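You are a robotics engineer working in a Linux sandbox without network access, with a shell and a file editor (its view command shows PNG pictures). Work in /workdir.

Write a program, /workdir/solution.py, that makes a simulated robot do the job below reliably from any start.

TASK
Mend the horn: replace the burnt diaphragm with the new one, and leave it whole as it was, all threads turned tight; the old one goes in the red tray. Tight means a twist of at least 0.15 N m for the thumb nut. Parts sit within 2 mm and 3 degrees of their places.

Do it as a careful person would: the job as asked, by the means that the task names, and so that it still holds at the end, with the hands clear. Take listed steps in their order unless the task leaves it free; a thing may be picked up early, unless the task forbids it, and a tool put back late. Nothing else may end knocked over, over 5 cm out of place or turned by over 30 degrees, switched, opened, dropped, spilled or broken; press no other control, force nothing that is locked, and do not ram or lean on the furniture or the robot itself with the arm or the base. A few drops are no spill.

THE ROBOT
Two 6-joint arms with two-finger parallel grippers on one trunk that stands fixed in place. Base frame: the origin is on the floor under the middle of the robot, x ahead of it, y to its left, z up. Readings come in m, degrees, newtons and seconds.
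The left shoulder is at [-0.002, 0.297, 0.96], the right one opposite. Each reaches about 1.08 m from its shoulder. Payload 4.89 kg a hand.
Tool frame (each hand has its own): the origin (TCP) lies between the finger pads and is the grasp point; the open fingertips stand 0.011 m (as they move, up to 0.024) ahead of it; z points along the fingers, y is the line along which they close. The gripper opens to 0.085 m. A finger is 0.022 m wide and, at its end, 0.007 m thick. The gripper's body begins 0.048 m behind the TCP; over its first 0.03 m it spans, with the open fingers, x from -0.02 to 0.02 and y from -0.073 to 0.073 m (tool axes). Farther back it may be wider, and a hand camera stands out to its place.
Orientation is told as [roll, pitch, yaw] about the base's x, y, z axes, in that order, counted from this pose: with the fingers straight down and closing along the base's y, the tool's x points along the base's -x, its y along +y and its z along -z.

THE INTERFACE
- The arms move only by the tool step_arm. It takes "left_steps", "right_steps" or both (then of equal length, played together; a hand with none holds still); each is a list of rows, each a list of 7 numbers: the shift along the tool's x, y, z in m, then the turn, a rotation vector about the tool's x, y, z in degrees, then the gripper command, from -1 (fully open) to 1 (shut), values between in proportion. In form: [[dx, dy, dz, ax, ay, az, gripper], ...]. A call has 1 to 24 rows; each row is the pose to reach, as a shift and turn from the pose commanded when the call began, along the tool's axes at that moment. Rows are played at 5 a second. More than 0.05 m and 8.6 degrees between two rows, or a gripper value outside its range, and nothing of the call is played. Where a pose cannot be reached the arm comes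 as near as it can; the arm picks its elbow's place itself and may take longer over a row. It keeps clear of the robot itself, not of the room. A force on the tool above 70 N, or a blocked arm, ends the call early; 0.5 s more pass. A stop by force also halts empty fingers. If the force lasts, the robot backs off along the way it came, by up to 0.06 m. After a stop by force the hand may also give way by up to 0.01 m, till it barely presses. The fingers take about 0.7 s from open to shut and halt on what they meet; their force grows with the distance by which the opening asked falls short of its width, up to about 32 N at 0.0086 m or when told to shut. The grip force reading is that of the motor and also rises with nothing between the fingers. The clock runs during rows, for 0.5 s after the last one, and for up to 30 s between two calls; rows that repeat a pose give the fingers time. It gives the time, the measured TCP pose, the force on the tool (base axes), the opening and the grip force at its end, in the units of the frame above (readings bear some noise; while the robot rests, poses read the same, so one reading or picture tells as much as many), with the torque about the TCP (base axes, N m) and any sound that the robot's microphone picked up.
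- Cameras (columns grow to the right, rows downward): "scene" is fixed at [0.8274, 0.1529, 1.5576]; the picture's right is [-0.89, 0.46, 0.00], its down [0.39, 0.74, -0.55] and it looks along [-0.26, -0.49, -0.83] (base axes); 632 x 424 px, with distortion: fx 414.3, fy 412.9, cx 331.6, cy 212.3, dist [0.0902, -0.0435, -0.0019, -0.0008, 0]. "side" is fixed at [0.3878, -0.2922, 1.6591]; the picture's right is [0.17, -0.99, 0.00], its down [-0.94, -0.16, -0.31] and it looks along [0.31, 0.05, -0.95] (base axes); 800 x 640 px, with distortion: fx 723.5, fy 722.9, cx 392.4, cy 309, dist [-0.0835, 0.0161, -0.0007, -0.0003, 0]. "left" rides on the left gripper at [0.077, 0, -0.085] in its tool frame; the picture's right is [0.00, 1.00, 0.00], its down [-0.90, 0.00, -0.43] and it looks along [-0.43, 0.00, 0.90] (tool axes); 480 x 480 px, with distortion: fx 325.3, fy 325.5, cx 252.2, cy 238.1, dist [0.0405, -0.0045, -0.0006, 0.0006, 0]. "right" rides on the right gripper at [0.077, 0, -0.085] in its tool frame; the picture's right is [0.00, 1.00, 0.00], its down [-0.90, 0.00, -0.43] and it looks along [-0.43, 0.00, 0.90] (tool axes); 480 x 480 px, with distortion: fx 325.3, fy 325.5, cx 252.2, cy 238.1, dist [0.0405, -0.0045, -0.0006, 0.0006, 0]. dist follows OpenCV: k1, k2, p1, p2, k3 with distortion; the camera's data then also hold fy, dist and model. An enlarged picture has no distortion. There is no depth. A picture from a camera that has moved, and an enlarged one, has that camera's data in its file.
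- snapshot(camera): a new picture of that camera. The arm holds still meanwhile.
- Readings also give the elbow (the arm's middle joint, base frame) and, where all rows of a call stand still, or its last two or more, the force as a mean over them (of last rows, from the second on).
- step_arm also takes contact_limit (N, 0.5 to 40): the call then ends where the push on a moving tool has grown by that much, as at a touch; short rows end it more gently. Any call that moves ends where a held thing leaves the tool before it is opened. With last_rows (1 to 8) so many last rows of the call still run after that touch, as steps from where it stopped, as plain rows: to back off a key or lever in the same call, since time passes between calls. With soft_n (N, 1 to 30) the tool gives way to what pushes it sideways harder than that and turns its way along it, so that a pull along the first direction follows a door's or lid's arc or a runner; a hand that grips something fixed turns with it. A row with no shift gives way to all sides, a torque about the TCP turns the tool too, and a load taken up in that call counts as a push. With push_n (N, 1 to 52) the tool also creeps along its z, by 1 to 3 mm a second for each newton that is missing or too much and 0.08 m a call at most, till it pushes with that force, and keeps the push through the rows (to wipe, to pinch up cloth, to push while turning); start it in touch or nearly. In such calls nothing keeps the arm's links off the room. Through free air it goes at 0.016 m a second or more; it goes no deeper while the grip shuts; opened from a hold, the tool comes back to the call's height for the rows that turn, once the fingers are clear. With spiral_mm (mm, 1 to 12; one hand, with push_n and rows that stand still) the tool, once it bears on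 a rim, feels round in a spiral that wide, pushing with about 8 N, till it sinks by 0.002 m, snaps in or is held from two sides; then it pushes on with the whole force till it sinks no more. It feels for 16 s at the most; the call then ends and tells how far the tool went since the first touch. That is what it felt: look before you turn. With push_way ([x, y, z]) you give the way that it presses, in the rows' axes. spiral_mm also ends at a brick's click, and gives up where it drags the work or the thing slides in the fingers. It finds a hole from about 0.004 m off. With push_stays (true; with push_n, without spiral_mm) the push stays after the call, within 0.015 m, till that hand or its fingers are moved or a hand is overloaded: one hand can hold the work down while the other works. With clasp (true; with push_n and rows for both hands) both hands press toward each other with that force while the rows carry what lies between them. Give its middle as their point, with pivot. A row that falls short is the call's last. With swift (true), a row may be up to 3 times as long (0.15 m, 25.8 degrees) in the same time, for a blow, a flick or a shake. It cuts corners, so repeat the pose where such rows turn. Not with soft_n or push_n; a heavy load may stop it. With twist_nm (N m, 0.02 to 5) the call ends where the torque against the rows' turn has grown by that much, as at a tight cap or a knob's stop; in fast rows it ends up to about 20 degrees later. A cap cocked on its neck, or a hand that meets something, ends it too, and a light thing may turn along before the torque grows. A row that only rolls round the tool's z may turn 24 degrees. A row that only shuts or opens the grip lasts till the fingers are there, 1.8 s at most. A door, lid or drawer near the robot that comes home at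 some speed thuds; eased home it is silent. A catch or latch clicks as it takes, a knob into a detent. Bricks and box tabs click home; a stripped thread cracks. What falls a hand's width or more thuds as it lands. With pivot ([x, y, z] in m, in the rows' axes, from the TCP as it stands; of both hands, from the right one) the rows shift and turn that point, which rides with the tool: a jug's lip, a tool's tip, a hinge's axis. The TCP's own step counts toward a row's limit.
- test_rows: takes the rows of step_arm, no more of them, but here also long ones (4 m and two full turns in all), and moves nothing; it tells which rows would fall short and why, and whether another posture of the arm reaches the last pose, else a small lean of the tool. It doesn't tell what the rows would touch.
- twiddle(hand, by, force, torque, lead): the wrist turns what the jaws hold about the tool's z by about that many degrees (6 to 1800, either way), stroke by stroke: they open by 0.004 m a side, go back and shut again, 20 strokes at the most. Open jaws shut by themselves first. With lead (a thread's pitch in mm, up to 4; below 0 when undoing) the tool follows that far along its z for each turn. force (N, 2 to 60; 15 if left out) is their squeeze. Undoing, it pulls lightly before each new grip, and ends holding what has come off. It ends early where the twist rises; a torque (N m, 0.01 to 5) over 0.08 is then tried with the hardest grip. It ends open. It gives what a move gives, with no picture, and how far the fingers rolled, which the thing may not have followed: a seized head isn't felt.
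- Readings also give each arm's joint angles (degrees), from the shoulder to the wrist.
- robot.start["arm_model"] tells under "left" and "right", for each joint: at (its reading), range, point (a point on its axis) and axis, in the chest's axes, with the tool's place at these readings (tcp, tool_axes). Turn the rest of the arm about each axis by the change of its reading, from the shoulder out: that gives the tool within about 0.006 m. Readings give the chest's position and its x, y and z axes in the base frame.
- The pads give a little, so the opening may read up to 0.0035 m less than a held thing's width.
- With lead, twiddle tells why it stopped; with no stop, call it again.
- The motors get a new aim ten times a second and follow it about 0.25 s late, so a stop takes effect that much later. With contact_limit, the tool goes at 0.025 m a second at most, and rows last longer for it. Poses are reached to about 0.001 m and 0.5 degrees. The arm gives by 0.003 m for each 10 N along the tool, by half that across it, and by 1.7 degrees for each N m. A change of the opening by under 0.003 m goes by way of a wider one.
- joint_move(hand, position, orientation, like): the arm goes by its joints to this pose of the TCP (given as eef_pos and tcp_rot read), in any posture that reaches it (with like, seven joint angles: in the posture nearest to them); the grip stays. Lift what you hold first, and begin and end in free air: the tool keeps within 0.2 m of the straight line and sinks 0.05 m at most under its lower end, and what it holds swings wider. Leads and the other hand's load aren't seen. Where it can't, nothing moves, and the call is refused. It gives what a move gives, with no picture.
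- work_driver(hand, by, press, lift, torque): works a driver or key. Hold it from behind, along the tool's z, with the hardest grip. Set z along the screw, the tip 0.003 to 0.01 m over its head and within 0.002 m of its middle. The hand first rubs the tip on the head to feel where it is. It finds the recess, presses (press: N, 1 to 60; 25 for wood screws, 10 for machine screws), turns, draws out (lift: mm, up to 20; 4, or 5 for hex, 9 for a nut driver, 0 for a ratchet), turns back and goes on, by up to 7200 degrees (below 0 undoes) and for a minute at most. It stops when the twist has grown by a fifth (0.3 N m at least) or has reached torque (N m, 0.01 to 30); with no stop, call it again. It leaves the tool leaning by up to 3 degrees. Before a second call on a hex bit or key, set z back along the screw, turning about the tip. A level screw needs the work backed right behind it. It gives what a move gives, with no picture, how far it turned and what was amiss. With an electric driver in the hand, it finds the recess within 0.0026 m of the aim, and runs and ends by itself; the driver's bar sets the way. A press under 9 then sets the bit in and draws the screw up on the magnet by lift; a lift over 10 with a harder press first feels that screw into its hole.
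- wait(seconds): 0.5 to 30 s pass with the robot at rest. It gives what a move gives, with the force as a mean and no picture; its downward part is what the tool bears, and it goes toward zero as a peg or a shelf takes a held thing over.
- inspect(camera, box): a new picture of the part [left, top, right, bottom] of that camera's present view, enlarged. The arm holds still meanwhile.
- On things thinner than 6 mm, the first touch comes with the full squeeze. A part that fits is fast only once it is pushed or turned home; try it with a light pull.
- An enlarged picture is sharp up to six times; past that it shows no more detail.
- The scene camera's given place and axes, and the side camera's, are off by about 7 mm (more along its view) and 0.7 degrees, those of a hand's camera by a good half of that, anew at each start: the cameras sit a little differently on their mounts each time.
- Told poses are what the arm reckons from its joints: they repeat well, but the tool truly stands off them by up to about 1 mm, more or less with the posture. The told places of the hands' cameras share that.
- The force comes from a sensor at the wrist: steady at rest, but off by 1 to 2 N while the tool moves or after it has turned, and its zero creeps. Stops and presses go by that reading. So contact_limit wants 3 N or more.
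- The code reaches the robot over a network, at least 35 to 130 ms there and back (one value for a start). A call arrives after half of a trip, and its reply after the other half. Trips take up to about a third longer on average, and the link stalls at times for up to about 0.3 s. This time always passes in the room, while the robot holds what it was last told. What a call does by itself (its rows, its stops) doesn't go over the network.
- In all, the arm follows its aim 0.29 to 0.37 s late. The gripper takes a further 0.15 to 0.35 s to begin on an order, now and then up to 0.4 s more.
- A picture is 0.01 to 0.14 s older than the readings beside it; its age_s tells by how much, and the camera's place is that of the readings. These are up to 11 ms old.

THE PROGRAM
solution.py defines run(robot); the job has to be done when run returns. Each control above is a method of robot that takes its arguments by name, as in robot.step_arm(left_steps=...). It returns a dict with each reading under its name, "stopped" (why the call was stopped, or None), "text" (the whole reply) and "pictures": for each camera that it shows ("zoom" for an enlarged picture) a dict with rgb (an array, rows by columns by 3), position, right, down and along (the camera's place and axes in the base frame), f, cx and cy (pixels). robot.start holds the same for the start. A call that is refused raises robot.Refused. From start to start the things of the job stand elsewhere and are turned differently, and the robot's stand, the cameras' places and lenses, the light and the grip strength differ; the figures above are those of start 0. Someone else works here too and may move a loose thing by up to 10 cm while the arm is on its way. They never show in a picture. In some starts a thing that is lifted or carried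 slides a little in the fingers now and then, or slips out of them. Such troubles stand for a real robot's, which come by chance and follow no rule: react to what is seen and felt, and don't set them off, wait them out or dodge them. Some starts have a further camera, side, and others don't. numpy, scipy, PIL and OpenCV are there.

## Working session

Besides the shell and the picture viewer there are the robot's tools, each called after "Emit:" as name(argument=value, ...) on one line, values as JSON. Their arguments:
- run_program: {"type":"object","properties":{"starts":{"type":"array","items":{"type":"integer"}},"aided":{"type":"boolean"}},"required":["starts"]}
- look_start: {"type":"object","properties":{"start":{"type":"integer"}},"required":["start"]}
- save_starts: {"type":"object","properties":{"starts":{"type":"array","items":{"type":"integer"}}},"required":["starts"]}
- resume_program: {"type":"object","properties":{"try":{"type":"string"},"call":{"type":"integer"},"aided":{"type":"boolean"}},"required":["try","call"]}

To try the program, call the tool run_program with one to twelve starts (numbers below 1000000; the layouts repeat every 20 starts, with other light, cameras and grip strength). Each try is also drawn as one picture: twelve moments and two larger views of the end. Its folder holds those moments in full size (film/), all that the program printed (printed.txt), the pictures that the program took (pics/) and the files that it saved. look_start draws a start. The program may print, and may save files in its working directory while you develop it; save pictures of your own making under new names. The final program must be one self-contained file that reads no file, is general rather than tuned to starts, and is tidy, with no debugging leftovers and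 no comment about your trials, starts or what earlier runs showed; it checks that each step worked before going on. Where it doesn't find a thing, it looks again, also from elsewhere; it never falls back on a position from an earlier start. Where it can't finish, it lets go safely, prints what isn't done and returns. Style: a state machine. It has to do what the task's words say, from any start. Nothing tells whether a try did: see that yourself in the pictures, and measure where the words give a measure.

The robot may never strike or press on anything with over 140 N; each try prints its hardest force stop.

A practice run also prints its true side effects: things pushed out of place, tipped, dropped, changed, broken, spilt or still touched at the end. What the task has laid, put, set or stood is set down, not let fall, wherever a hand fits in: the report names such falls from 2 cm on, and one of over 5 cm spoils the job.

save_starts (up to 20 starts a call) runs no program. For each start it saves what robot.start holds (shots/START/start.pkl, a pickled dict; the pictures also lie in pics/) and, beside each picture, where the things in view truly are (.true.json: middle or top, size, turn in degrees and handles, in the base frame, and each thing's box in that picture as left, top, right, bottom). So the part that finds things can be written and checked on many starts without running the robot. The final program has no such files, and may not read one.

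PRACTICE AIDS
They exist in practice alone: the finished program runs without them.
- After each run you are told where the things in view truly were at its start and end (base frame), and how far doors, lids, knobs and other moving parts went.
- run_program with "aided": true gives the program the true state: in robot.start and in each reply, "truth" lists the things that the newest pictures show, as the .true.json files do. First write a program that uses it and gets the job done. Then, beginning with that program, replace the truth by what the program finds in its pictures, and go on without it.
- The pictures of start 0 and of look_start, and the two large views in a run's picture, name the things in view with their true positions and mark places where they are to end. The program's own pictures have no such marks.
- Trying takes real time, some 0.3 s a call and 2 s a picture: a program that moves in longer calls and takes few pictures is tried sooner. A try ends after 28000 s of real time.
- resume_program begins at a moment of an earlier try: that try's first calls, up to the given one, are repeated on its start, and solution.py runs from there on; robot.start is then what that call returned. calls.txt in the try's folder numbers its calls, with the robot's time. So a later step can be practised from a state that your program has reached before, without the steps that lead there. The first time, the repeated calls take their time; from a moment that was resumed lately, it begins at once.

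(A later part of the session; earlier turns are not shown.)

```bash
cd /workdir && sed -n 1,400p dev/part_job.py
```

```text
# ---------------------------------------------------------------- the job

class Job:
    CARRY_HEIGHTS = (0.16, 0.2, 0.26, 0.33)
    SURVEY_HEIGHT = 0.32
    HOVER = 0.045
    ENOUGH_EDGES, ENOUGH_MATCH = 0.6, 0.9
    TIGHT, AIMED_TWIST = 0.17, 0.23

    def __init__(self, robot):
        self.robot = robot
        self.arms = [Arm(robot, "left"), Arm(robot, "right")]
        self.arm = None
        self.bench = BENCH_GUESS
        self.map = None
        self.horn, self.tray = None, None
        self.horn_skin, self.tray_skin = skin(HORN_SOLIDS), tray_walls()
        self.nuts = [Part(f"thumb nut {k + 1}", NUT_KIND, polished_brass, (8, 26)) for k in range(2)]
        self.cover = Part("back cover", COVER_KIND, blue, (36, 60))
        self.old = Part("burnt diaphragm", DIAPHRAGM_KIND, burnt, (14, 30))
        self.new = Part("new diaphragm", DIAPHRAGM_KIND, steel, (14, 30))
        self.parts = [*self.nuts, self.cover, self.old, self.new]
        self.mounted = {self.cover, self.old, *self.nuts}
        self.held, self.grip_width = None, 0.0

    # ---- where things are

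    def on_bench(self, point):
        return np.array([point[0], point[1], self.bench])

    def seat_of(self, part):
        """Where a part belongs on the horn."""
        if part in self.nuts:
            return self.horn @ Pose(np.array([STUDS[self.nuts.index(part)], 0, COVER_TOP]) * MM)
        return self.horn.raised((PLATE_TOP if part is self.cover else RECESS_FLOOR) * MM)

    def other_parts(self, part):
        """The other parts whose places are known, each with its pose."""
        return [(other, self.seat_of(other) if other in self.mounted else other.pose) for other in self.parts
                if other not in (part, self.held) and (other in self.mounted or other.pose and not other.lost)]

    def foreign(self):
        return self.map.foreign([pose.p for pose in (self.horn, self.tray) if pose])

    def obstacles(self, part):
        """Everything but this part."""
        points = [self.horn.apply(self.horn_skin), self.map.towers(self.foreign())]
        points += [pose.apply(other.skin) for other, pose in self.other_parts(part)]
        points += [self.tray.apply(self.tray_skin)] if self.tray else []
        return Obstacles(np.concatenate(points), self.bench)

    def across_studs(self):
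        """The hand's yaw that closes the fingers across the line of the studs."""
        easy = self.arm.easy_yaw(self.horn.p)
        return easy + wrap(self.horn.yaw - easy, 180)

    # ---- moving

    def travel(self, goal, opening=None):
        """Goes to the goal by way of the lowest level at which the hand and its load pass clear of everything."""
        def clearance(pose):
            middles, radii = self.arm.balls(pose, opening or self.arm.opening)
            load = (pose @ self.held.in_hand).apply(self.held.body.points[::3]) if self.held else np.zeros((0, 3))
            return around.clearance(np.vstack([middles, load]), np.r_[radii, np.zeros(len(load))])

        levels = self.bench + np.array(self.CARRY_HEIGHTS)
        level = levels[0]
        if self.map and not self.arm.is_near(goal):
            around = self.obstacles(self.held)
            wanted = min(0.008, clearance(self.arm.aim), clearance(goal))
            for level in levels:
                way = self.arm.line(self.arm.at_level(self.arm.aim, level), self.arm.at_level(goal, level), 0.02)
                if all(clearance(pose) >= wanted - MM for pose in way):
                    break
            if level > levels[0]: note("   LEVEL", level - self.bench, wanted)  # DEV
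        self.arm.travel(goal, level, opening)

    def easiest(self, grips, around, suits=lambda grip: True):
        """The least awkward of these grips that the arm can take with the hand clear of the obstacles, or None."""
        def clearance(pose, opening):
            return around.clearance(*self.arm.balls(pose, opening))

        best = None
        for cost, hand, width in sorted((grip._replace(cost=grip.cost + 0.1 * abs(self.arm.roll_at(grip.hand))) for grip in grips),
                                        key=lambda grip: grip.cost):
            if best and cost >= best.cost:
                break
            if not self.arm.can_take(hand) or clearance(hand, width) < MM:
                continue
            if not all(clearance(hand.backed(back), width + SPREAD) > MM for back in np.arange(0, self.HOVER, 0.01)):
                continue
            cost += 5 * max(0.0, 9 - clearance(hand.raised(0.008), width + SPREAD) / MM)
            if (best is None or cost < best.cost) and self.arm.can_take(hand.backed(self.HOVER)) and suits(Grip(cost, hand, width)):
                best = Grip(cost, hand, width)
        return best

    # ---- looking

    def with_blockers(self, view):
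        if self.held:
            view.blockers.append((self.arm.pose @ self.held.in_hand, self.held.body.hull(2.5)))
        return view

    def snapshot(self):
        view = self.with_blockers(self.arm.snapshot())
        if self.map:
            self.map.update(view)
        return view

    def close_up(self, shape, pose, margin=9):
        return self.arm.close_up(pose.apply(shape.points), margin)

    def stand_over(self, point, offset):
        self.travel(self.arm.upright_at(self.on_bench(point), offset), None if self.held else Arm.FULL_OPENING)

    def overlook(self, point, height):
        """A picture from above with the point well in view."""
        self.stand_over(point, (0.02, 0, height))
        return self.snapshot()

    def outlooks(self):
        """Places round the horn from which to look over the bench."""
        easy = self.arm.easy_yaw(self.horn.p)
        return [self.horn.p + reach * heading(easy + angle) for reach, angle in ((0.22, 100), (0.1, 180), (0.22, -100))]

    def fixed_views(self):
        for camera in ("scene", "side"):
            if camera in self.robot.start["pictures"]:
                yield View(self.robot.snapshot(camera=camera)["pictures"][camera])

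    def is_open_bench(self, point):
        return self.map.at(self.map.top() & ~self.foreign(), point)

    def overviews(self, patches, last):
        """Ever wider looks for a thing, each with its middle: at its last place, all round, where the fixed cameras see it."""
        def places():
            if last is not None:
                yield last.p
            yield from self.outlooks()
            yield from (point for point, _ in best_hints(self.fixed_views(), patches, self.horn.p, 0.6)[:3])

        for place in places():
            if self.arm.distance(place) < 1.1:
                yield self.overlook(place, self.SURVEY_HEIGHT), self.on_bench(place)

    def sightings(self, patches, last):
        for view, place in self.overviews(patches, last):
            yield from (point for point, _ in rough_search(view, patches, place, 0.25, 0.35)[:2])

    def without_others(self, view, part):
        """The view, set to disregard what the horn hides and what could be taken for the part."""
        view.blockers.append((self.horn, HORN_SOLIDS[1:2]))
        view.lookalikes += [(pose, other.body.hull(3)) for other, pose in self.other_parts(part) if other.colour is part.colour]
        return view

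    def hiding_places(self, part):
        """Places, each with a reach, where a part that has been moved or has fallen may lie; likeliest first."""
        on_horn = (self.horn.raised(0.085).p, 0.06)
        from_horn = gap(part.pose.p, self.horn.p) if part.pose else np.inf
        if from_horn < 0.06:
            yield on_horn
        for count, (view, place) in enumerate(self.overviews(part.patches, part.pose)):
            hints = rough_search(self.without_others(view, part), part.patches, place, 0.28, 0.2)
            hints = sorted(hints, key=lambda hint: gap(hint[0], place) - 0.3 * hint[1])
            yield from ((point + 0.02 * UP, 0.03) for point, _ in hints if self.is_open_bench(point))
            if count == 0 and from_horn < 0.2:
                yield on_horn
                yield from ((self.horn.p + 0.075 * heading(angle) + 0.02 * UP, 0.05) for angle in range(0, 360, 72))

    def locate(self, part):
        """Finds a loose part wherever and however it lies, from three sides and well above everything."""
        part.lost, tried = True, []
        offsets = [(0.03, 0.15), (-0.12, 0.0), (0.03, -0.15)]
        for centre, reach in self.hiding_places(part):
            if any(np.linalg.norm(centre - other) < 0.015 for other in tried):
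                continue
            tried.append(centre)
            views = []
            for offset in offsets:
                self.stand_over(centre, (*offset, self.SURVEY_HEIGHT))
                views.append(self.without_others(self.arm.close_up(centre[None], (reach + part.body.radius + 0.012) / MM), part))
            offsets.reverse()
            pose, match = any_pose(views, part.body, part.colour, centre, reach, 0.024)
            dev_views(self, part, views, centre, reach, pose, match)  # DEV
            if match > self.ENOUGH_MATCH:
                stands = pose.tilt < 7 and abs(pose.p[2] - self.bench) < 0.003
                part.pose, part.lost = Pose(self.on_bench(pose.p)) if stands else pose, False
                self.snapshot()
                return
        raise Setback(f"the {part.name} was not found")

    def measure(self, part, guess):
        """Brings the pose of a part that is right side up near the guess up to date; tells whether it is there."""
        view, loose = self.close_up(part.drawing, guess), 2.0 * (guess.tilt > 0.1)
        pose, share = part.lay_over(view, guess, {0: (7, 0.5), 1: (7, 0.5)}, [2, 2, 0.2 + loose / 2, loose, loose], guess.R, 90)
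        note("   measure", part.name, pose, share, view=view, draw=[(part.drawing, pose)])  # DEV
        if share > self.ENOUGH_EDGES:
            part.pose, part.lost = pose, False
        return share > self.ENOUGH_EDGES

    def horn_shapes(self):
        """The horn's round body and its two studs or nuts, as it now is."""
        body = HORN_CLOSED if self.cover in self.mounted else PLATE
        first, second = (NUT.moved(x, COVER_TOP) if nut in self.mounted else STUD.moved(x, 0) for nut, x in zip(self.nuts, STUDS))
        return body, first + second

    def measure_horn(self, yaw_reach):
        """Brings the horn's pose up to date from a close-up; gives the view, or None if it isn't there."""
        body, posts = self.horn_shapes()
        view = self.with_blockers(self.close_up(body + posts, self.horn))
        pose, share = fit([view], body, scan(view, body, self.horn, {0: (7, 0.7), 1: (7, 0.7)}), [2, 2, 0.2, 0, 0, 0])
        pose = scan(view, posts, pose, {5: (yaw_reach, 0.4)})
        pose, _ = fit([view], body + posts, pose, [1, 1, 0.2, 0, 0, 1])
        _, post_share = fit([view], posts, pose, [0.5, 0.5, 0, 0, 0, 0.5])
        note("   horn", pose, share, post_share, view=view, draw=[(body + posts, pose)])  # DEV
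        if share < self.ENOUGH_EDGES or post_share < 0.25:
            return None
        self.horn = Pose(self.on_bench(pose.p), pose.R)
        return view

    def look_at_horn(self, viewpoint, opening=None):
        """Measures the horn from viewpoint(), a pose that goes with the horn's; searches for it if it has been moved."""
        self.travel(viewpoint(), opening)
        view = self.measure_horn(8)
        if view:
            return view
        last = self.horn
        for point in itertools.chain([last.p], self.sightings(HORN_PATCHES, last)):
            self.horn = Pose(point, last.R)
            self.stand_over(point, (0.04, 0, 0.25))
            if self.measure_horn(90):
                self.travel(viewpoint(), opening)
                return self.measure_horn(8) or self.with_blockers(self.close_up(PLATE, self.horn))
            self.horn = last
        raise Setback("the horn was not found")

    def measure_nut(self, nut):
        """The pose of a nut on its stud, at whatever height it has been turned to; None if it isn't there."""
        seat = self.seat_of(nut)
        view = self.close_up(NUT, seat.raised(0.003))
        pose = scan(view, NUT, seat.raised(0.003), {0: (3, 0.5), 1: (3, 0.5), 2: (4, 1)})
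        pose, share = fit([view], NUT, pose, [1, 1, 2, 0, 0, 0])
        note("   nut on stud", pose, share, "off seat", np.round((pose.p - seat.p) / MM, 2), view=view, draw=[(NUT, pose)])  # DEV
        return pose if share > self.ENOUGH_EDGES and gap(pose.p, seat.p) < 0.004 else None

    def find_tray(self):
        for guess in itertools.chain([self.tray.p] if self.tray else [], self.sightings(TRAY_PATCHES, self.tray)):
            self.stand_over(guess, (0.03, 0, 0.18))
            tray = tray_outline(self.snapshot(), guess)
            note("   tray", tray)  # DEV
            if tray:
                self.tray = tray
                return
        raise Setback("the red tray was not found")

    # ---- taking hold

    def upright_grip(self, part, pose, yaw):
        return Grip(0.0, part.hand_for(pose, turn_z(yaw) @ FINGERS_DOWN), part.width)

    def close_on(self, part, grip):
        """Brings the open fingers round a part and shuts them."""
        self.grip_width = grip.width
        self.arm.move(grip.hand.backed(0.03), grip.width + SPREAD)
        if self.arm.feel(grip.hand, step=0.004, force=5):
            self.arm.move(grip.hand.backed(self.HOVER))
            raise Setback(f"the fingers met something beside the {part.name}")
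        self.arm.grip(0.0)
        if abs(self.arm.opening - grip.width) > 0.0035:
            note("   opening", self.arm.opening / MM)  # DEV
            self.let_go()
            raise Setback(f"the fingers missed the {part.name}")
        part.in_hand = grip.hand.inverse() @ part.pose

    def lift(self, part, height):
        """Takes up the gripped part; tells whether it came free."""
        start, mounted = self.arm.aim, self.mounted
        self.held, self.mounted = part, mounted - {part}
        if self.arm.feel(start.raised(height), step=0.002, force=8):
            self.held, self.mounted = None, mounted
            self.arm.move(start)
            return False
        self.check_hold()
        return True

    def still_holds(self):
        return abs(self.arm.opening - self.grip_width) < 0.004

    def check_hold(self):
        if not self.still_holds():
            raise Setback(f"the {self.held.name} has left the fingers")

    def let_go(self):
        """Opens the fingers and draws them back."""
        if self.held:
            self.held.pose, self.held.lost, self.held = self.arm.pose @ self.held.in_hand, True, None
        self.arm.grip(self.grip_width + SPREAD)
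        self.arm.move(self.arm.within_reach(self.arm.aim.backed(self.HOVER)), step=0.015)

    def take_stock(self):
        """Notes if the held part has left the fingers, and frees fingers that are shut with no load."""
        if self.arm and self.arm.asked_opening == 0 and not (self.held and self.still_holds()):
            note("   LOST", self.held and self.held.name, "at", self.arm.pose, self.arm.opening / MM)  # DEV
            self.let_go()

    def hover_over(self, part):
        """Chooses a grip on a loose part and takes the open hand there, short of it."""
        grip = self.easiest(part.grips(part.pose), self.obstacles(part))
        if grip is None:
            raise Setback(f"the hand cannot get at the {part.name}")
        note("   grip", part.name, part.pose, "cost", grip.cost, grip.hand, "in hand", grip.hand.inverse() @ part.pose, grip.width / MM)  # DEV
        self.travel(grip.hand.backed(self.HOVER), grip.width + SPREAD)
        return grip

    def look_closely(self, part):
        if part.pose.tilt > 40:
            return False
        self.hover_over(part)
        return self.measure(part, part.pose)

    def pick(self, part):
        """Takes up a loose part, however it lies."""
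        try:
            if part.pose is None or part.lost or not self.look_closely(part):
                self.locate(part)
                self.look_closely(part)
            grip = self.hover_over(part)
            part.failed_grips.append(grip.hand)
            self.close_on(part, grip)
            if not self.lift(part, 0.024 if part.pose.p[2] > self.bench + 0.04 else 0.012):
                raise Setback(f"the {part.name} does not come free")
            part.failed_grips.clear()
        except Setback:
            part.lost = True
            raise

    def holds_straight(self, limit):
        return -self.held.in_hand.R[2, 2] > np.cos(np.radians(limit))

    def fetch(self, part):
        """Gets a part into the hand, upright along the fingers, laying it down and gripping it anew as often as that takes."""
        for _ in range(6):
            if self.held is None:
                self.pick(part)
            if self.holds_straight(5):
                return
            self.put_down(part)
        raise Setback(f"the {part.name} cannot be set upright")

    def measure_hold(self):
        """Finds how the held part now sits between the fingers; tells whether it could be made out."""
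        self.check_hold()
        part, tool = self.held, self.arm.pose
        expected = tool @ part.in_hand
        view = self.close_up(part.drawing, expected)
        pose, share = part.lay_over(view, expected, {0: (3, 0.4), 1: (1.2, 0.4)}, [1, 1, 0.2, 0, 0], tool.R)
        slid, slid_share = part.lay_over(view, expected, {0: (10, 0.6), 2: (8, 2), 4: (20, 4)}, [3, 1, 3, 0.3, 5], tool.R)
        note("   hold", part.name, "expected", part.in_hand, "tight", tool.inverse() @ pose, share, "free", tool.inverse() @ slid, slid_share)  # DEV
        if share < self.ENOUGH_EDGES or share < slid_share - 0.08:
            pose, share = slid, slid_share
            note("   SLID")  # DEV
        note("      ", view=view, draw=[(part.drawing, pose)])  # DEV
        if share > self.ENOUGH_EDGES:
            part.in_hand = tool.inverse() @ pose
        return share > self.ENOUGH_EDGES

    # ---- setting down

    def holding_at(self, point, yaw):
        """The hand's pose that stands the held part upright on this point."""
        axes = turn_z(yaw) @ FINGERS_DOWN
        axes = turn(swing_to(axes @ self.held.in_hand.R[:, 2])).T @ axes
        return Pose(point - axes @ self.held.in_hand.p, axes)

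    def touch_down(self, goal, above):
        """Lowers the hand from above the goal until it bears on something; gives the height left."""
        self.arm.move(goal.raised(above), step=0.015)
        self.check_hold()
        self.arm.feel(goal.raised(-0.005), step=0.0012)
        left = self.arm.pose.p[2] - goal.p[2]
        note("   touch", round(left / MM, 1), "xy off", np.round((self.arm.pose.p - goal.p)[:2] / MM, 1), self.arm.reading("ft_force"))  # DEV
        return left

    def feed_in(self, goal, depth, play):
        """Feeds the held part down into its seat, trying round about if it lands on the rim; tells whether it went in."""
        for offset in [np.zeros(3)] + [play * heading(angle) for angle in (0, 180, 90, 270)]:
            left = self.touch_down(goal.shifted(offset), depth + 0.004)
            for _ in range(3):
                if 0.0015 < left < depth - 0.0012:
                    self.arm.feel(goal.shifted(offset).raised(-0.003), step=0.0012, force=7)
                    left = self.arm.pose.p[2] - goal.p[2]
                    note("   push on", round(left / MM, 1))  # DEV
            self.check_hold()
            if left <= 0.0015:
                return True
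            self.arm.move(self.arm.aim.raised(depth + 0.004 - left), step=0.004)
        return False

    def insert(self, part, goal, depth, play):
        """Puts the held part into a seat that takes it by depth, at goal(); where that fails it is laid down to be gripped anew."""
```

```bash
cd /workdir && sed -n 400,770p dev/part_job.py
```

```text
        """Puts the held part into a seat that takes it by depth, at goal(); where that fails it is laid down to be gripped anew."""
        for _ in range(2):
            if self.measure_hold() and self.holds_straight(12) and self.feed_in(goal(), depth, play):
                return
        self.put_down(part)
        raise Setback(f"the {part.name} does not go into its seat")

    def free_spots(self, part, count):
        """Bare places on the bench with room round them, near the horn and in easy reach; best first."""
        from_horn, from_arm = self.map.distances(self.horn.p), self.map.distances(self.arm.base)
        room = self.map.depth_in(self.map.bare)
        cost = from_horn - 1.5 * np.minimum(room, part.room + 0.03) - np.minimum(self.map.depth_in(~self.foreign()), 0.16)
        cost[(room < part.room) | (from_horn < 0.15) | (from_arm > 0.8) | (from_arm < 0.42)] = np.inf
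        for kept in self.free_spots(self.cover, 1) if part in self.nuts and self.cover in self.mounted else []:
            cost[self.map.distances(kept) < self.cover.room + 0.03] += 1.0
        spots = []
        while len(spots) < count and np.isfinite(cost.min()):
            spots.append(self.map.points[np.unravel_index(cost.argmin(), cost.shape)])
            cost[self.map.distances(spots[-1]) < 0.05] = np.inf
        return spots

    def placing(self, part, spots, for_good=False):
        """The easiest way to lay the held part on one of the spots; unless it is for good, so that it can be stood up from there."""
        def leads_on(grip):
            pose = grip.hand @ part.in_hand
            wanted = REGRIP_COST * (round(pose.tilt / 90) + 1)
            return for_good or pose.tilt < 45 or self.easiest((g for g in part.grips(pose) if g.cost < wanted), around) is not None

        around = self.obstacles(part)
        grips = [grip._replace(cost=grip.cost + 6 * rank) for rank, spot in enumerate(spots)
                 for grip in part.placings(spot, self.arm.easy_yaw(spot) + np.arange(-150, 151, 15), self.grip_width)]
        return self.easiest(grips, around, leads_on)

    def lay(self, part, spot, for_good=False):
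        """Lays the held part on this spot and looks whether it stands there."""
        grip = self.placing(part, [spot], for_good)
        if grip and self.holds_straight(12):
            self.travel(self.arm.within_reach(grip.hand.raised(0.035)))
            self.measure_hold()
            grip = self.placing(part, [spot], for_good)
        if grip is None:
            raise Setback(f"the hand cannot lay the {part.name} down")
        note("   lay", part.name, "cost", grip.cost, grip.hand, "->", grip.hand @ part.in_hand)  # DEV
        self.travel(self.arm.within_reach(grip.hand.raised(0.035)))
        if self.arm.feel(grip.hand.raised(0.006), step=0.004) or self.touch_down(grip.hand, 0.006) > 0.005:
            self.map.occupy(spot, 0.03)
            raise Setback(f"the {part.name} met something on its way down")
        self.let_go()
        self.map.occupy(spot, part.body.radius)
        if part.pose.tilt < 30:
            self.measure(part, Pose([*part.pose.p[:2], spot[2]], turn_z(part.pose.yaw)))

    def put_down(self, part):
        """Lays the held part on a bare place of the bench."""
        outlooks = itertools.cycle(self.outlooks())
        for _ in range(6):
            spots = self.free_spots(part, 8)
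            grip = self.placing(part, spots)
            if grip is None:
                self.overlook(next(outlooks), self.SURVEY_HEIGHT)
                continue
            spot = min(spots, key=lambda point: gap(point, (grip.hand @ part.in_hand).p))
            self.stand_over(spot, (0.05 if part is self.cover else 0.02, 0, 0.18))
            self.check_hold()
            self.snapshot()
            if self.map.at(self.map.depth_in(self.map.bare), spot) > part.room - 0.012:
                return self.lay(part, spot)
        raise Setback(f"there is no room for the {part.name}")

    # ---- turning the nuts

    def grip_mounted_nut(self, nut, roll):
        """Shuts the fingers on a nut that sits on its stud, the wrist at this roll; gives the nut's height over its seat."""
        def grip(pose):
            return self.upright_grip(nut, pose, self.arm.easy_yaw(pose.p) + roll)

        self.travel(grip(self.seat_of(nut)).hand.raised(0.035), nut.width + SPREAD)
        pose = self.measure_nut(nut)
        if pose is None:
            self.mounted.discard(nut)
            nut.pose, nut.lost = self.seat_of(nut), True
            self.look_at_horn(lambda: grip(self.seat_of(nut)).hand.raised(0.06), nut.width + SPREAD)
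            self.travel(grip(self.seat_of(nut)).hand.raised(0.035))
            pose = self.measure_nut(nut)
        if pose is None:
            raise Setback(f"the {nut.name} is not on its stud")
        self.mounted.add(nut)
        nut.pose = pose
        self.close_on(nut, grip(pose))
        return pose.p[2] - self.seat_of(nut).p[2]

    def turn_nut(self, roll):
        """Rolls the wrist to this angle, following the thread; gives the torque reading there."""
        return self.arm.twist_at(roll, (roll - self.arm.roll) / 360 * THREAD_PITCH * MM)

    def check_nut(self, nut):
        if not self.still_holds():
            raise Setback(f"the {nut.name} is no longer between the fingers")

    def grip_anew(self, nut, roll):
        """Opens the fingers, rolls the wrist back and shuts them again."""
        poses = [self.arm.aim, *self.arm.revolution(roll - self.arm.roll, 0.0)]
        self.arm.send(poses + poses[-1:] * 2, [nut.width + 0.01] * len(poses) + [0.0, 0.0])
        self.check_nut(nut)

    def wring(self, nut):
        """One tightening stroke, in steps that shorten once the nut bites; gives the twist that two readings have reached.

        The wrist's cable adds a torque that changes with the roll; it is read on the way back, with open fingers.
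        """
        self.arm.grip(nut.width + 0.01)
        rolls = np.linspace(-Arm.ROLL_RANGE, Arm.ROLL_RANGE, 7)
        cable = np.polynomial.Polynomial.fit(rolls, [self.arm.twist_at(roll) for roll in rolls], 4)
        self.arm.grip(0.0)
        self.check_nut(nut)
        twists, short_steps = [0.0, 0.0], 0
        while self.arm.roll > 3 - Arm.ROLL_RANGE and twists[-2] < self.AIMED_TWIST and short_steps < 24:
            short_steps += twists[-1] > 0.1
            roll = max(self.arm.roll - (4.0 if short_steps else 22.0), -Arm.ROLL_RANGE)
            twists = sorted(twists + [self.turn_nut(roll) - cable(roll)])
        note("   twists", np.round(cable(rolls), 2), "roll", self.arm.roll, np.round(twists[2:], 2))  # DEV
        return twists[-2]

    # ---- the states

    def find_horn(self):
        centre = np.array([0.65, 0.0, self.bench])
        views = [View(picture) for picture in self.robot.start["pictures"].values()]
        places = [point for point, _ in best_hints(views, HORN_PATCHES, centre, 0.75)[:2]] + [centre + [0, y, 0] for y in (-0.3, 0.0, 0.3)]
        for place in places:
            self.choose_arm(place)
            view = self.overlook(place, self.SURVEY_HEIGHT)
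            for point, _ in rough_search(view, HORN_PATCHES, place, 0.25):
                pair = nut_pair(view, point)
                if pair is None:
                    self.stand_over(point, (-0.02, 0, 0.25))
                    pair = nut_pair(self.close_up(HORN_WHOLE, Pose(point), 30), point)
                if pair is not None:
                    self.horn = Pose(self.on_bench(pair.mean(0)), turn_z(bearing(pair[0] - pair[1])))
                    self.choose_arm(point)
                    return
        raise Setback("the horn was not found")

    def choose_arm(self, point):
        """The nearer arm is to work; the other one is drawn back."""
        arm, idle = sorted(self.arms, key=lambda candidate: candidate.distance(point))
        if arm is not self.arm:
            self.arm = arm
            rest = Pose([idle.base[0] + 0.34, idle.base[1], self.bench + 0.43], FINGERS_DOWN)
            idle.travel(rest, rest.p[2])
            arm.move(arm.at_level(arm.aim, self.bench + self.SURVEY_HEIGHT))

    def calibrate_camera(self):
        top = self.horn.p + COVER_TOP * MM * UP
        easy = self.arm.easy_yaw(top)
        views = []
        for roll, lean, distance in ((0, 18, 0.12), (-80, 0, 0.1), (-20, -12, 0.1), (40, 0, 0.16), (100, 0, 0.1)):
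            self.travel(self.arm.pose_at(top, easy + roll, (0, 0, distance), lean), Arm.FULL_OPENING)
            views.append(self.close_up(HORN_WHOLE, self.horn, 14))
        mount, pose, share = calibrate(views, self.horn)
        note("   mount", mount.round(2), pose, share, view=views[0], draw=[(HORN_WHOLE, pose)])  # DEV
        if share < self.ENOUGH_EDGES:
            raise Setback("the hand camera could not be calibrated on the horn")
        self.arm.mount, self.horn, self.bench = mount, pose, pose.p[2]

    def survey_bench(self):
        """Maps the bench and notes where the new diaphragm and the tray seem to be."""
        views = [self.overlook(place, self.SURVEY_HEIGHT + 0.04) for place in self.outlooks()]
        self.map = BenchMap(self.horn.p)
        for view in views:
            self.map.update(view)
        for point, _ in best_hints(views, TRAY_PATCHES, self.horn.p, 0.45, 0.5)[:1]:
            self.tray = next(filter(None, (tray_outline(view, point) for view in views)), Pose(point))
        hints = best_hints(views, NEW_PATCHES, self.horn.p, 0.45, 0.5)
        self.new.pose = next((Pose(point) for point, _ in hints if self.is_open_bench(point)), None)
        note("   survey", self.new.pose, self.tray, [round(h[1], 2) for h in hints])  # DEV

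    def undo_nut(self, nut):
        if nut not in self.mounted:
            return
        height = self.grip_mounted_nut(nut, -Arm.ROLL_RANGE)
        needed = max(1, int(np.ceil((THREAD_LENGTH - height / MM) / THREAD_PITCH * 180 / Arm.ROLL_RANGE)))
        for count in range(1, needed + 3):
            self.turn_nut(Arm.ROLL_RANGE)
            if count >= needed and self.lift(nut, 0.014):
                return
            self.grip_anew(nut, -Arm.ROLL_RANGE)
        raise Setback(f"the {nut.name} does not come off")

    def take_out(self, part):
        """Lifts the cover or the burnt diaphragm off the horn."""
        def grip():
            return self.upright_grip(part, self.seat_of(part), self.across_studs())

        if part not in self.mounted:
            return
        self.look_at_horn(lambda: grip().hand.raised(0.06), part.width + SPREAD)
        part.pose = self.seat_of(part)
        self.close_on(part, grip())
        if not self.lift(part, 0.024):
            raise Setback(f"the {part.name} does not come free")

    def set_aside(self, part):
        """Sees to it that a part that has been taken off lies on the bench, away from the horn."""
        if self.held is None:
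            self.locate(part)
            if gap(part.pose.p, self.horn.p) > 0.09 + part.body.radius:
                return
            self.pick(part)
        self.put_down(part)
        if part.lost:
            self.locate(part)

    def lies_in_tray(self, part):
        self.find_tray()
        if part.lost or part.pose.tilt > 30 or not self.measure(part, part.pose):
            self.locate(part)
        middle = self.tray.inverse().apply(part.pose.apply(part.body.middle))
        return np.all(np.abs(middle[:2]) < TRAY_SIZE[:2] / 2 - 0.01) and middle[2] < 0.03

    def bin_old(self, part):
        """Sees to it that the burnt diaphragm lies in the tray."""
        if self.held is None:
            if not part.lost and self.lies_in_tray(part):
                return
            self.pick(part)
        self.find_tray()
        self.lay(part, self.tray.p + TRAY_FLOOR * UP, for_good=True)
        if not self.lies_in_tray(part):
            raise Setback("the burnt diaphragm is not in the tray")

    def seat_new(self, part):
        def over_recess():
            return self.holding_at(self.seat_of(part).p, self.across_studs())

        self.fetch(part)
        self.look_at_horn(lambda: over_recess().raised(0.065).shifted(0.02 * heading(self.across_studs())))
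        self.travel(over_recess().raised(0.03))
        self.insert(part, over_recess, (PLATE_TOP - RECESS_FLOOR) * MM, 0.0006)
        self.let_go()
        if not self.measure(part, self.seat_of(part)) or gap(part.pose.p, self.horn.p) > 0.003:
            raise Setback("the new diaphragm is not in its recess")
        self.mounted.add(part)

    def seat_cover(self, part):
        def over_studs():
            poses = [self.seat_of(part) @ Pose(np.zeros(3), turn_z(angle)) @ part.in_hand.inverse() for angle in (0, 180)]
            return next(pose for pose in poses if abs(self.arm.roll_at(pose)) < Arm.ROLL_RANGE - 15)

        self.fetch(part)
        self.look_at_horn(lambda: self.arm.within_reach(over_studs().raised(0.07).shifted(-0.055 * over_studs().R[:, 0])))
        self.arm.move(over_studs().raised(0.035))
        self.insert(part, over_studs, (STUD_TOP - PLATE_TOP) * MM, 0.001)
        self.let_go()
        self.mounted.add(part)
        if not self.measure_horn(8):
            self.mounted.discard(part)
            raise Setback("the back cover is not on its studs")

    def start_nut(self, nut):
        """Sets a nut on its stud and, bearing on it lightly, gives it its first turn."""
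        def on_thread(point):
            return self.holding_at(point + THREAD_LENGTH * MM * UP, self.arm.easy_yaw(point) + Arm.ROLL_RANGE)

        if nut in self.mounted:
            return
        self.fetch(nut)
        view = self.look_at_horn(lambda: on_thread(self.seat_of(nut).p).raised(0.04))
        horn, share = fit([view], STUD.moved(STUDS[self.nuts.index(nut)], 0), self.horn, [0.6, 0.6, 0, 0, 0, 0])
        note("   stud", np.round((horn.p - self.horn.p) / MM, 2), share)  # DEV
        seat = self.seat_of(nut).p + horn.p - self.horn.p
        self.insert(nut, lambda: on_thread(seat), (STUD_TOP - COVER_TOP - THREAD_LENGTH) * MM, 0.0009)
        self.mounted.add(nut)
        self.held = None
        angle = -Arm.ROLL_RANGE - self.arm.roll
        poses = self.arm.revolution(angle, angle / 360 * THREAD_PITCH * MM, (self.arm.aim @ nut.in_hand).p)
        self.arm.play([pose.raised(-0.0008) for pose in poses])
        self.let_go()

    def tighten_nut(self, nut):
        height = self.grip_mounted_nut(nut, Arm.ROLL_RANGE)
        for count in range(int((height / MM - 0.6) / THREAD_PITCH * 180 / Arm.ROLL_RANGE)):
            if count:
                self.grip_anew(nut, Arm.ROLL_RANGE)
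            self.turn_nut(-Arm.ROLL_RANGE)
        twists = [0.0]
        while len(twists) < 5 and max(twists) < self.AIMED_TWIST and sum(twist > self.TIGHT for twist in twists) < 2:
            twists.append(self.wring(nut))
        self.let_go()
        pose = self.measure_nut(nut)
        if max(twists) < self.TIGHT:
            raise Setback(f"the {nut.name} took only {max(twists):.2f} N m")
        if pose is None or pose.p[2] - self.seat_of(nut).p[2] > 0.002:
            raise Setback(f"the {nut.name} has not come down on the cover")

    def inspect_horn(self):
        self.look_at_horn(lambda: self.arm.upright_at(self.horn.p, (0, 0, 0.19)), Arm.FULL_OPENING)

    def withdraw(self):
        """Puts down what is still held and takes the hand up out of the way."""
        self.take_stock()
        if self.held:
            self.put_down(self.held)
        if self.arm:
            self.arm.move(self.arm.at_level(self.arm.aim, self.bench + self.SURVEY_HEIGHT))


# ---------------------------------------------------------------- the state machine

# After a setback the machine goes back by so many states and on from there.
State = namedtuple("State", "goal action part back", defaults=(None, 0))
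MOST_SETBACKS = 6


def plan(job):
    first, second = job.nuts
    return [
        State("find the horn", job.find_horn),
        State("calibrate the hand camera", job.calibrate_camera, back=1),
        State("survey the bench", job.survey_bench),
        State("undo the first nut", job.undo_nut, first),
        State("set the first nut aside", job.set_aside, first),
        State("undo the second nut", job.undo_nut, second),
        State("set the second nut aside", job.set_aside, second),
        State("lift the cover", job.take_out, job.cover),
        State("set the cover aside", job.set_aside, job.cover),
        State("lift the burnt diaphragm", job.take_out, job.old),
        State("put the burnt diaphragm in the tray", job.bin_old, job.old),
        State("seat the new diaphragm", job.seat_new, job.new),
        State("seat the cover", job.seat_cover, job.cover),
        State("start the first nut", job.start_nut, first),
        State("tighten the first nut", job.tighten_nut, first, back=1),
        State("start the second nut", job.start_nut, second),
        State("tighten the second nut", job.tighten_nut, second, back=1),
        State("check the tray", job.bin_old, job.old),
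        State("look the horn over", job.inspect_horn),
    ]


def run(robot):
    job = Job(robot)
    states = plan(job)
    index, setbacks = 0, Counter()
    job, states, index = dev_resume(robot, job, states)  # DEV
    while index < len(states) and setbacks[index] < MOST_SETBACKS:
        state = states[index]
        dev_mark(job, index, state)  # DEV
        try:
            job.take_stock()
            state.action(*[state.part] if state.part else [])
            index += 1
        except (Setback, robot.Refused) as setback:
            print(f"While trying to {state.goal}: {setback}")
            dev_setback(job)  # DEV
            setbacks[index] += 1
            index -= state.back if setbacks[index] < MOST_SETBACKS else 0
    try:
        job.withdraw()
    except (Setback, robot.Refused) as setback:
        print(f"While withdrawing: {setback}")
    left = [state.goal for state in states[index:]]
    print("Not done: " + "; ".join(left) if left else "The horn is mended.")
```

```bash
cd /workdir && cat dev/part_dev.py dev/chaos.py; ls runs
```

```text
import pickle, base64, zlib, io
_D = {"n": 0, "calls": 0}
RESUME = None
_print = print
def log(*a, **k):
    with open("log.txt", "a") as f: _print(*a, file=f)
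def print(*a, **k):
    log(*a); _print(" ".join(map(str, a))[:110], flush=True)
def _fmt(a):
    if isinstance(a, Pose):
        R = a.R if a.R[2, 2] > 0 else a.R @ FINGERS_DOWN
        s = swing_to(R[:, 2])
        return "(%.1f %.1f %.1f|%.1f %.1f y%.1f)" % (*(a.p / MM), s[0], s[1], Pose(a.p, R).yaw)
    return "%.2f" % a if isinstance(a, float) else str(a)
def note(*a, view=None, draw=()):
    tag = ""
    if view is not None:
        _D["n"] += 1; tag = "#%d" % _D["n"]
        im = view.rgb[..., ::-1].astype(np.uint8).copy()
        for shape, pose in draw:
            w = visible_points(view, shape, pose)
            for u in view.project(pose.apply(shape.points[w])): cv2.circle(im, (int(round(u[0])), int(round(u[1]))), 1, (0, 0, 255), -1)
        cv2.imwrite("ov_%03d.jpg" % _D["n"], im)
        with open("view_%03d.pkl" % _D["n"], "wb") as f:
            pickle.dump(dict(jpg=cv2.imencode(".png", view.rgb.round().astype(np.uint8))[1], cam=(view.camera.p, view.camera.R), focal=view.focal, centre=view.centre, dist=view.dist,
                             tool=view.tool and (view.tool.p, view.tool.R), opening=view.opening, what=" ".join(map(_fmt, a)), poses=[(p.p, p.R) for _, p in draw]), f)
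    log(*map(_fmt, a), tag)
def _enc(v):
    if isinstance(v, Pose): return ("P", v.p.tolist(), v.R.tolist())
    if isinstance(v, np.ndarray): return ("A", v.tolist())
    return ("V", v)
def _dec(t): return Pose(t[1], t[2]) if t[0] == "P" else np.array(t[1]) if t[0] == "A" else t[1]
def _pack(view):
    things = lambda l: [(p.p, p.R, [tuple(s) for s in solids]) for p, solids in l]
    return dict(jpg=cv2.imencode(".png", view.rgb.round().astype(np.uint8))[1], cam=(view.camera.p, view.camera.R), focal=view.focal, centre=view.centre, dist=view.dist,
                tool=view.tool and (view.tool.p, view.tool.R), opening=view.opening, blockers=things(view.blockers), lookalikes=things(view.lookalikes))
def dev_views(job, part, views, centre, reach, pose, match):
    _D["n"] += 1
    ims = []
    for view in views:
        im = view.rgb[..., ::-1].astype(np.uint8).copy()
        for u in view.project(pose.apply(part.body.points[visible_points(view, part.body, pose)])): cv2.circle(im, (int(round(u[0])), int(round(u[1]))), 1, (0, 0, 255), -1)
        ims.append(cv2.resize(im, (480, 480)))
    cv2.imwrite("loc_%03d.jpg" % _D["n"], np.hstack(ims))
    with open("loc_%03d.pkl" % _D["n"], "wb") as f:
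        pickle.dump(dict(views=[_pack(v) for v in views], part=part.name, centre=centre, reach=reach, pose=(pose.p, pose.R), match=match, truth=dev_truth(part), bench=job.bench, horn=(job.horn.p, job.horn.R)), f)
    log("   LOCATE", part.name, "at", (centre / MM).round(), reach, "-> middle", (pose.apply(part.body.middle) / MM).round(1), "tilt %.0f dir %.0f match %.2f" % (pose.tilt, bearing(pose.R[:, 2]), match), "#%d" % _D["n"], "TRUE", dev_truth(part))
def dev_truth(part):
    return [(t.get("centre"), t.get("tilt"), t.get("yaw")) for t in _D.get("truth", []) if t["name"] in part.name]
def dev_mark(job, index, state):
    t = job.arm.reply["t"] if job.arm else 0
    log("== %d %s t=%s calls=%d" % (index, state.goal, t, _D["calls"]), flush=True)
    _D["job"], _D["index"] = job, index
    if job.map is None: return
    d = dict(index=index, side=job.arm.side, job={k: _enc(getattr(job, k)) for k in ("bench", "horn", "tray", "grip_width")}, centre=job.map.points.mean((0, 1)).tolist(),
             layers={k: np.packbits(getattr(job.map, k)).tobytes() for k in ("bare", "seen", "ever_bare")},
             parts=[{k: _enc(getattr(p, k)) for k in ("pose", "in_hand", "lost")} for p in job.parts], mounted=[p in job.mounted for p in job.parts], held=[p is job.held for p in job.parts],
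             arms=[{k: _enc(getattr(a, k)) for k in ("aim", "asked_opening", "mount", "base", "camera_in_hand")} for a in job.arms],
             lens=[{k: _enc(v) for k, v in a.lens.items() if k != "rgb"} for a in job.arms], cams=list(job.robot.start["pictures"]), calls=_D["calls"])
    with open("state_%04d.txt" % _D["calls"], "w") as f: f.write(base64.b64encode(zlib.compress(pickle.dumps(d))).decode())
    cv2.imwrite("map_%02d.png" % index, np.dstack([job.map.bare, job.map.ever_bare, job.foreign()]).astype(np.uint8) * 255)
def dev_setback(job):
    if job.arm:
        note("   REPLY", job.arm.reply["stopped"], job.arm.pose, job.arm.opening, "calls", _D["calls"])
class _Counting:
    def __init__(s, robot): s._r = robot; s.start = robot.start; s.Refused = robot.Refused
    def __getattr__(s, name):
        def call(**kw):
            r = getattr(s._r, name)(**kw); _D["calls"] += 1
            t = r.get("truth")
            if t: _D["truth"] = t["things"] if isinstance(t, dict) else t
            for l in r["text"].split("\n"):
                if "sound" in l or "heard" in l or "microphone" in l: log("   SOUND", _D["calls"], l)
            return r
        return call
def dev_load(job, d):
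    for k, v in d["job"].items(): setattr(job, k, _dec(v))
    job.map = BenchMap(np.array(d["centre"])); n = job.map.bare.size
    for k, v in d["layers"].items(): setattr(job.map, k, np.unpackbits(np.frombuffer(v, np.uint8))[:n].reshape(job.map.bare.shape) > 0)
    for p, e in zip(job.parts, d["parts"]):
        for k, v in e.items(): setattr(p, k, _dec(v))
    job.mounted = {p for p, m in zip(job.parts, d["mounted"]) if m}; job.held = next((p for p, h in zip(job.parts, d["held"]) if h), None)
    for a, e in zip(job.arms, d["arms"]):
        for k, v in e.items(): setattr(a, k, _dec(v))
    job.arm = next(a for a in job.arms if a.side == d["side"]); _D["calls"] = d["calls"]
def dev_resume(robot, job, states):
    index = 0
    if RESUME is not None:
        dev_load(job, _D["state"]); index = _D["state"]["index"]
    if "experiment" in globals():
        return experiment(job, states, index)
    return job, states, index
_run = run
def run(robot):
    r = _Counting(robot)
    if RESUME is not None:
        d = _D["state"] = pickle.loads(zlib.decompress(base64.b64decode(RESUME)))
        r.start = dict(robot.start)
        if "right_eef_pos" not in r.start: r.start.update(robot.wait(seconds=0.5)); d["calls"] += 1
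        r.start["arm_model"] = {s: {"point": [[0.06, 0.42 * k, 0]]} for s, k in (("left", 1), ("right", -1))}
        r.start["pictures"] = {c: None for c in d["cams"]}
        for s, l in zip(("left", "right"), d["lens"]): r.start["pictures"][s] = dict({k: _dec(v) for k, v in l.items()}, rgb=np.zeros((480, 480, 3), np.uint8))
    _run(r)

import random, time
CHAOS = dict(seed=1, p=0.45, most=5)
def experiment(job, states, index):
    rng = random.Random(int(abs(job.arms[0].base).sum() * 1e6) + int(job.robot.start["pictures"]["right"]["rgb"].sum()) + CHAOS["seed"])
    plain = Arm.send
    C = dict(held=None, left=None, drops=0)
    def send(self, poses, openings=None, **limits):
        if job.held is not C["held"]:
            C["held"], C["left"] = job.held, None
            if job.held and C["drops"] < CHAOS["most"] and rng.random() < CHAOS["p"]:
                C["left"] = rng.uniform(0, 26)
        if job.held and C["left"] is not None and self.asked_opening == 0 and not limits and not openings:
            if C["left"] < len(poses):
                k = min(int(C["left"]), 20); C["left"] = None; C["drops"] += 1
                log("   CHAOS drop of", job.held.name, "at", _fmt(poses[k]))
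                plain(self, (poses + poses[-1:] * 4)[:k + 4], [0.0] * k + [job.grip_width + 0.016] * 4)
                plain(self, [self.aim] * 4, [0.0] * 4)
                raise Setback("CHAOS")
            C["left"] -= len(poses)
        return plain(self, poses, openings, **limits)
    Arm.send = send
    return job, states, index
002_start0
003_start0
004_start0
005_start0
006_start0
007_start0
008_start0
009_start0
010_start0
011_start0
012_start0
013_start0
014_start1
014_start14
014_start2
014_start3
014_start4
014_start9
015_start10
015_start11
015_start12
015_start13
015_start15
015_start16
015_start5
015_start6
015_start7
015_start8
016_start10
016_start7
016_start8
017_start10
017_start11
017_start13
017_start2
018_start1
018_start12
018_start17
018_start18
018_start19
018_start4
018_start6
018_start8
019_start20
019_start21
019_start22
019_start23
019_start24
019_start25
019_start27
019_start29
019_start34
019_start35
```

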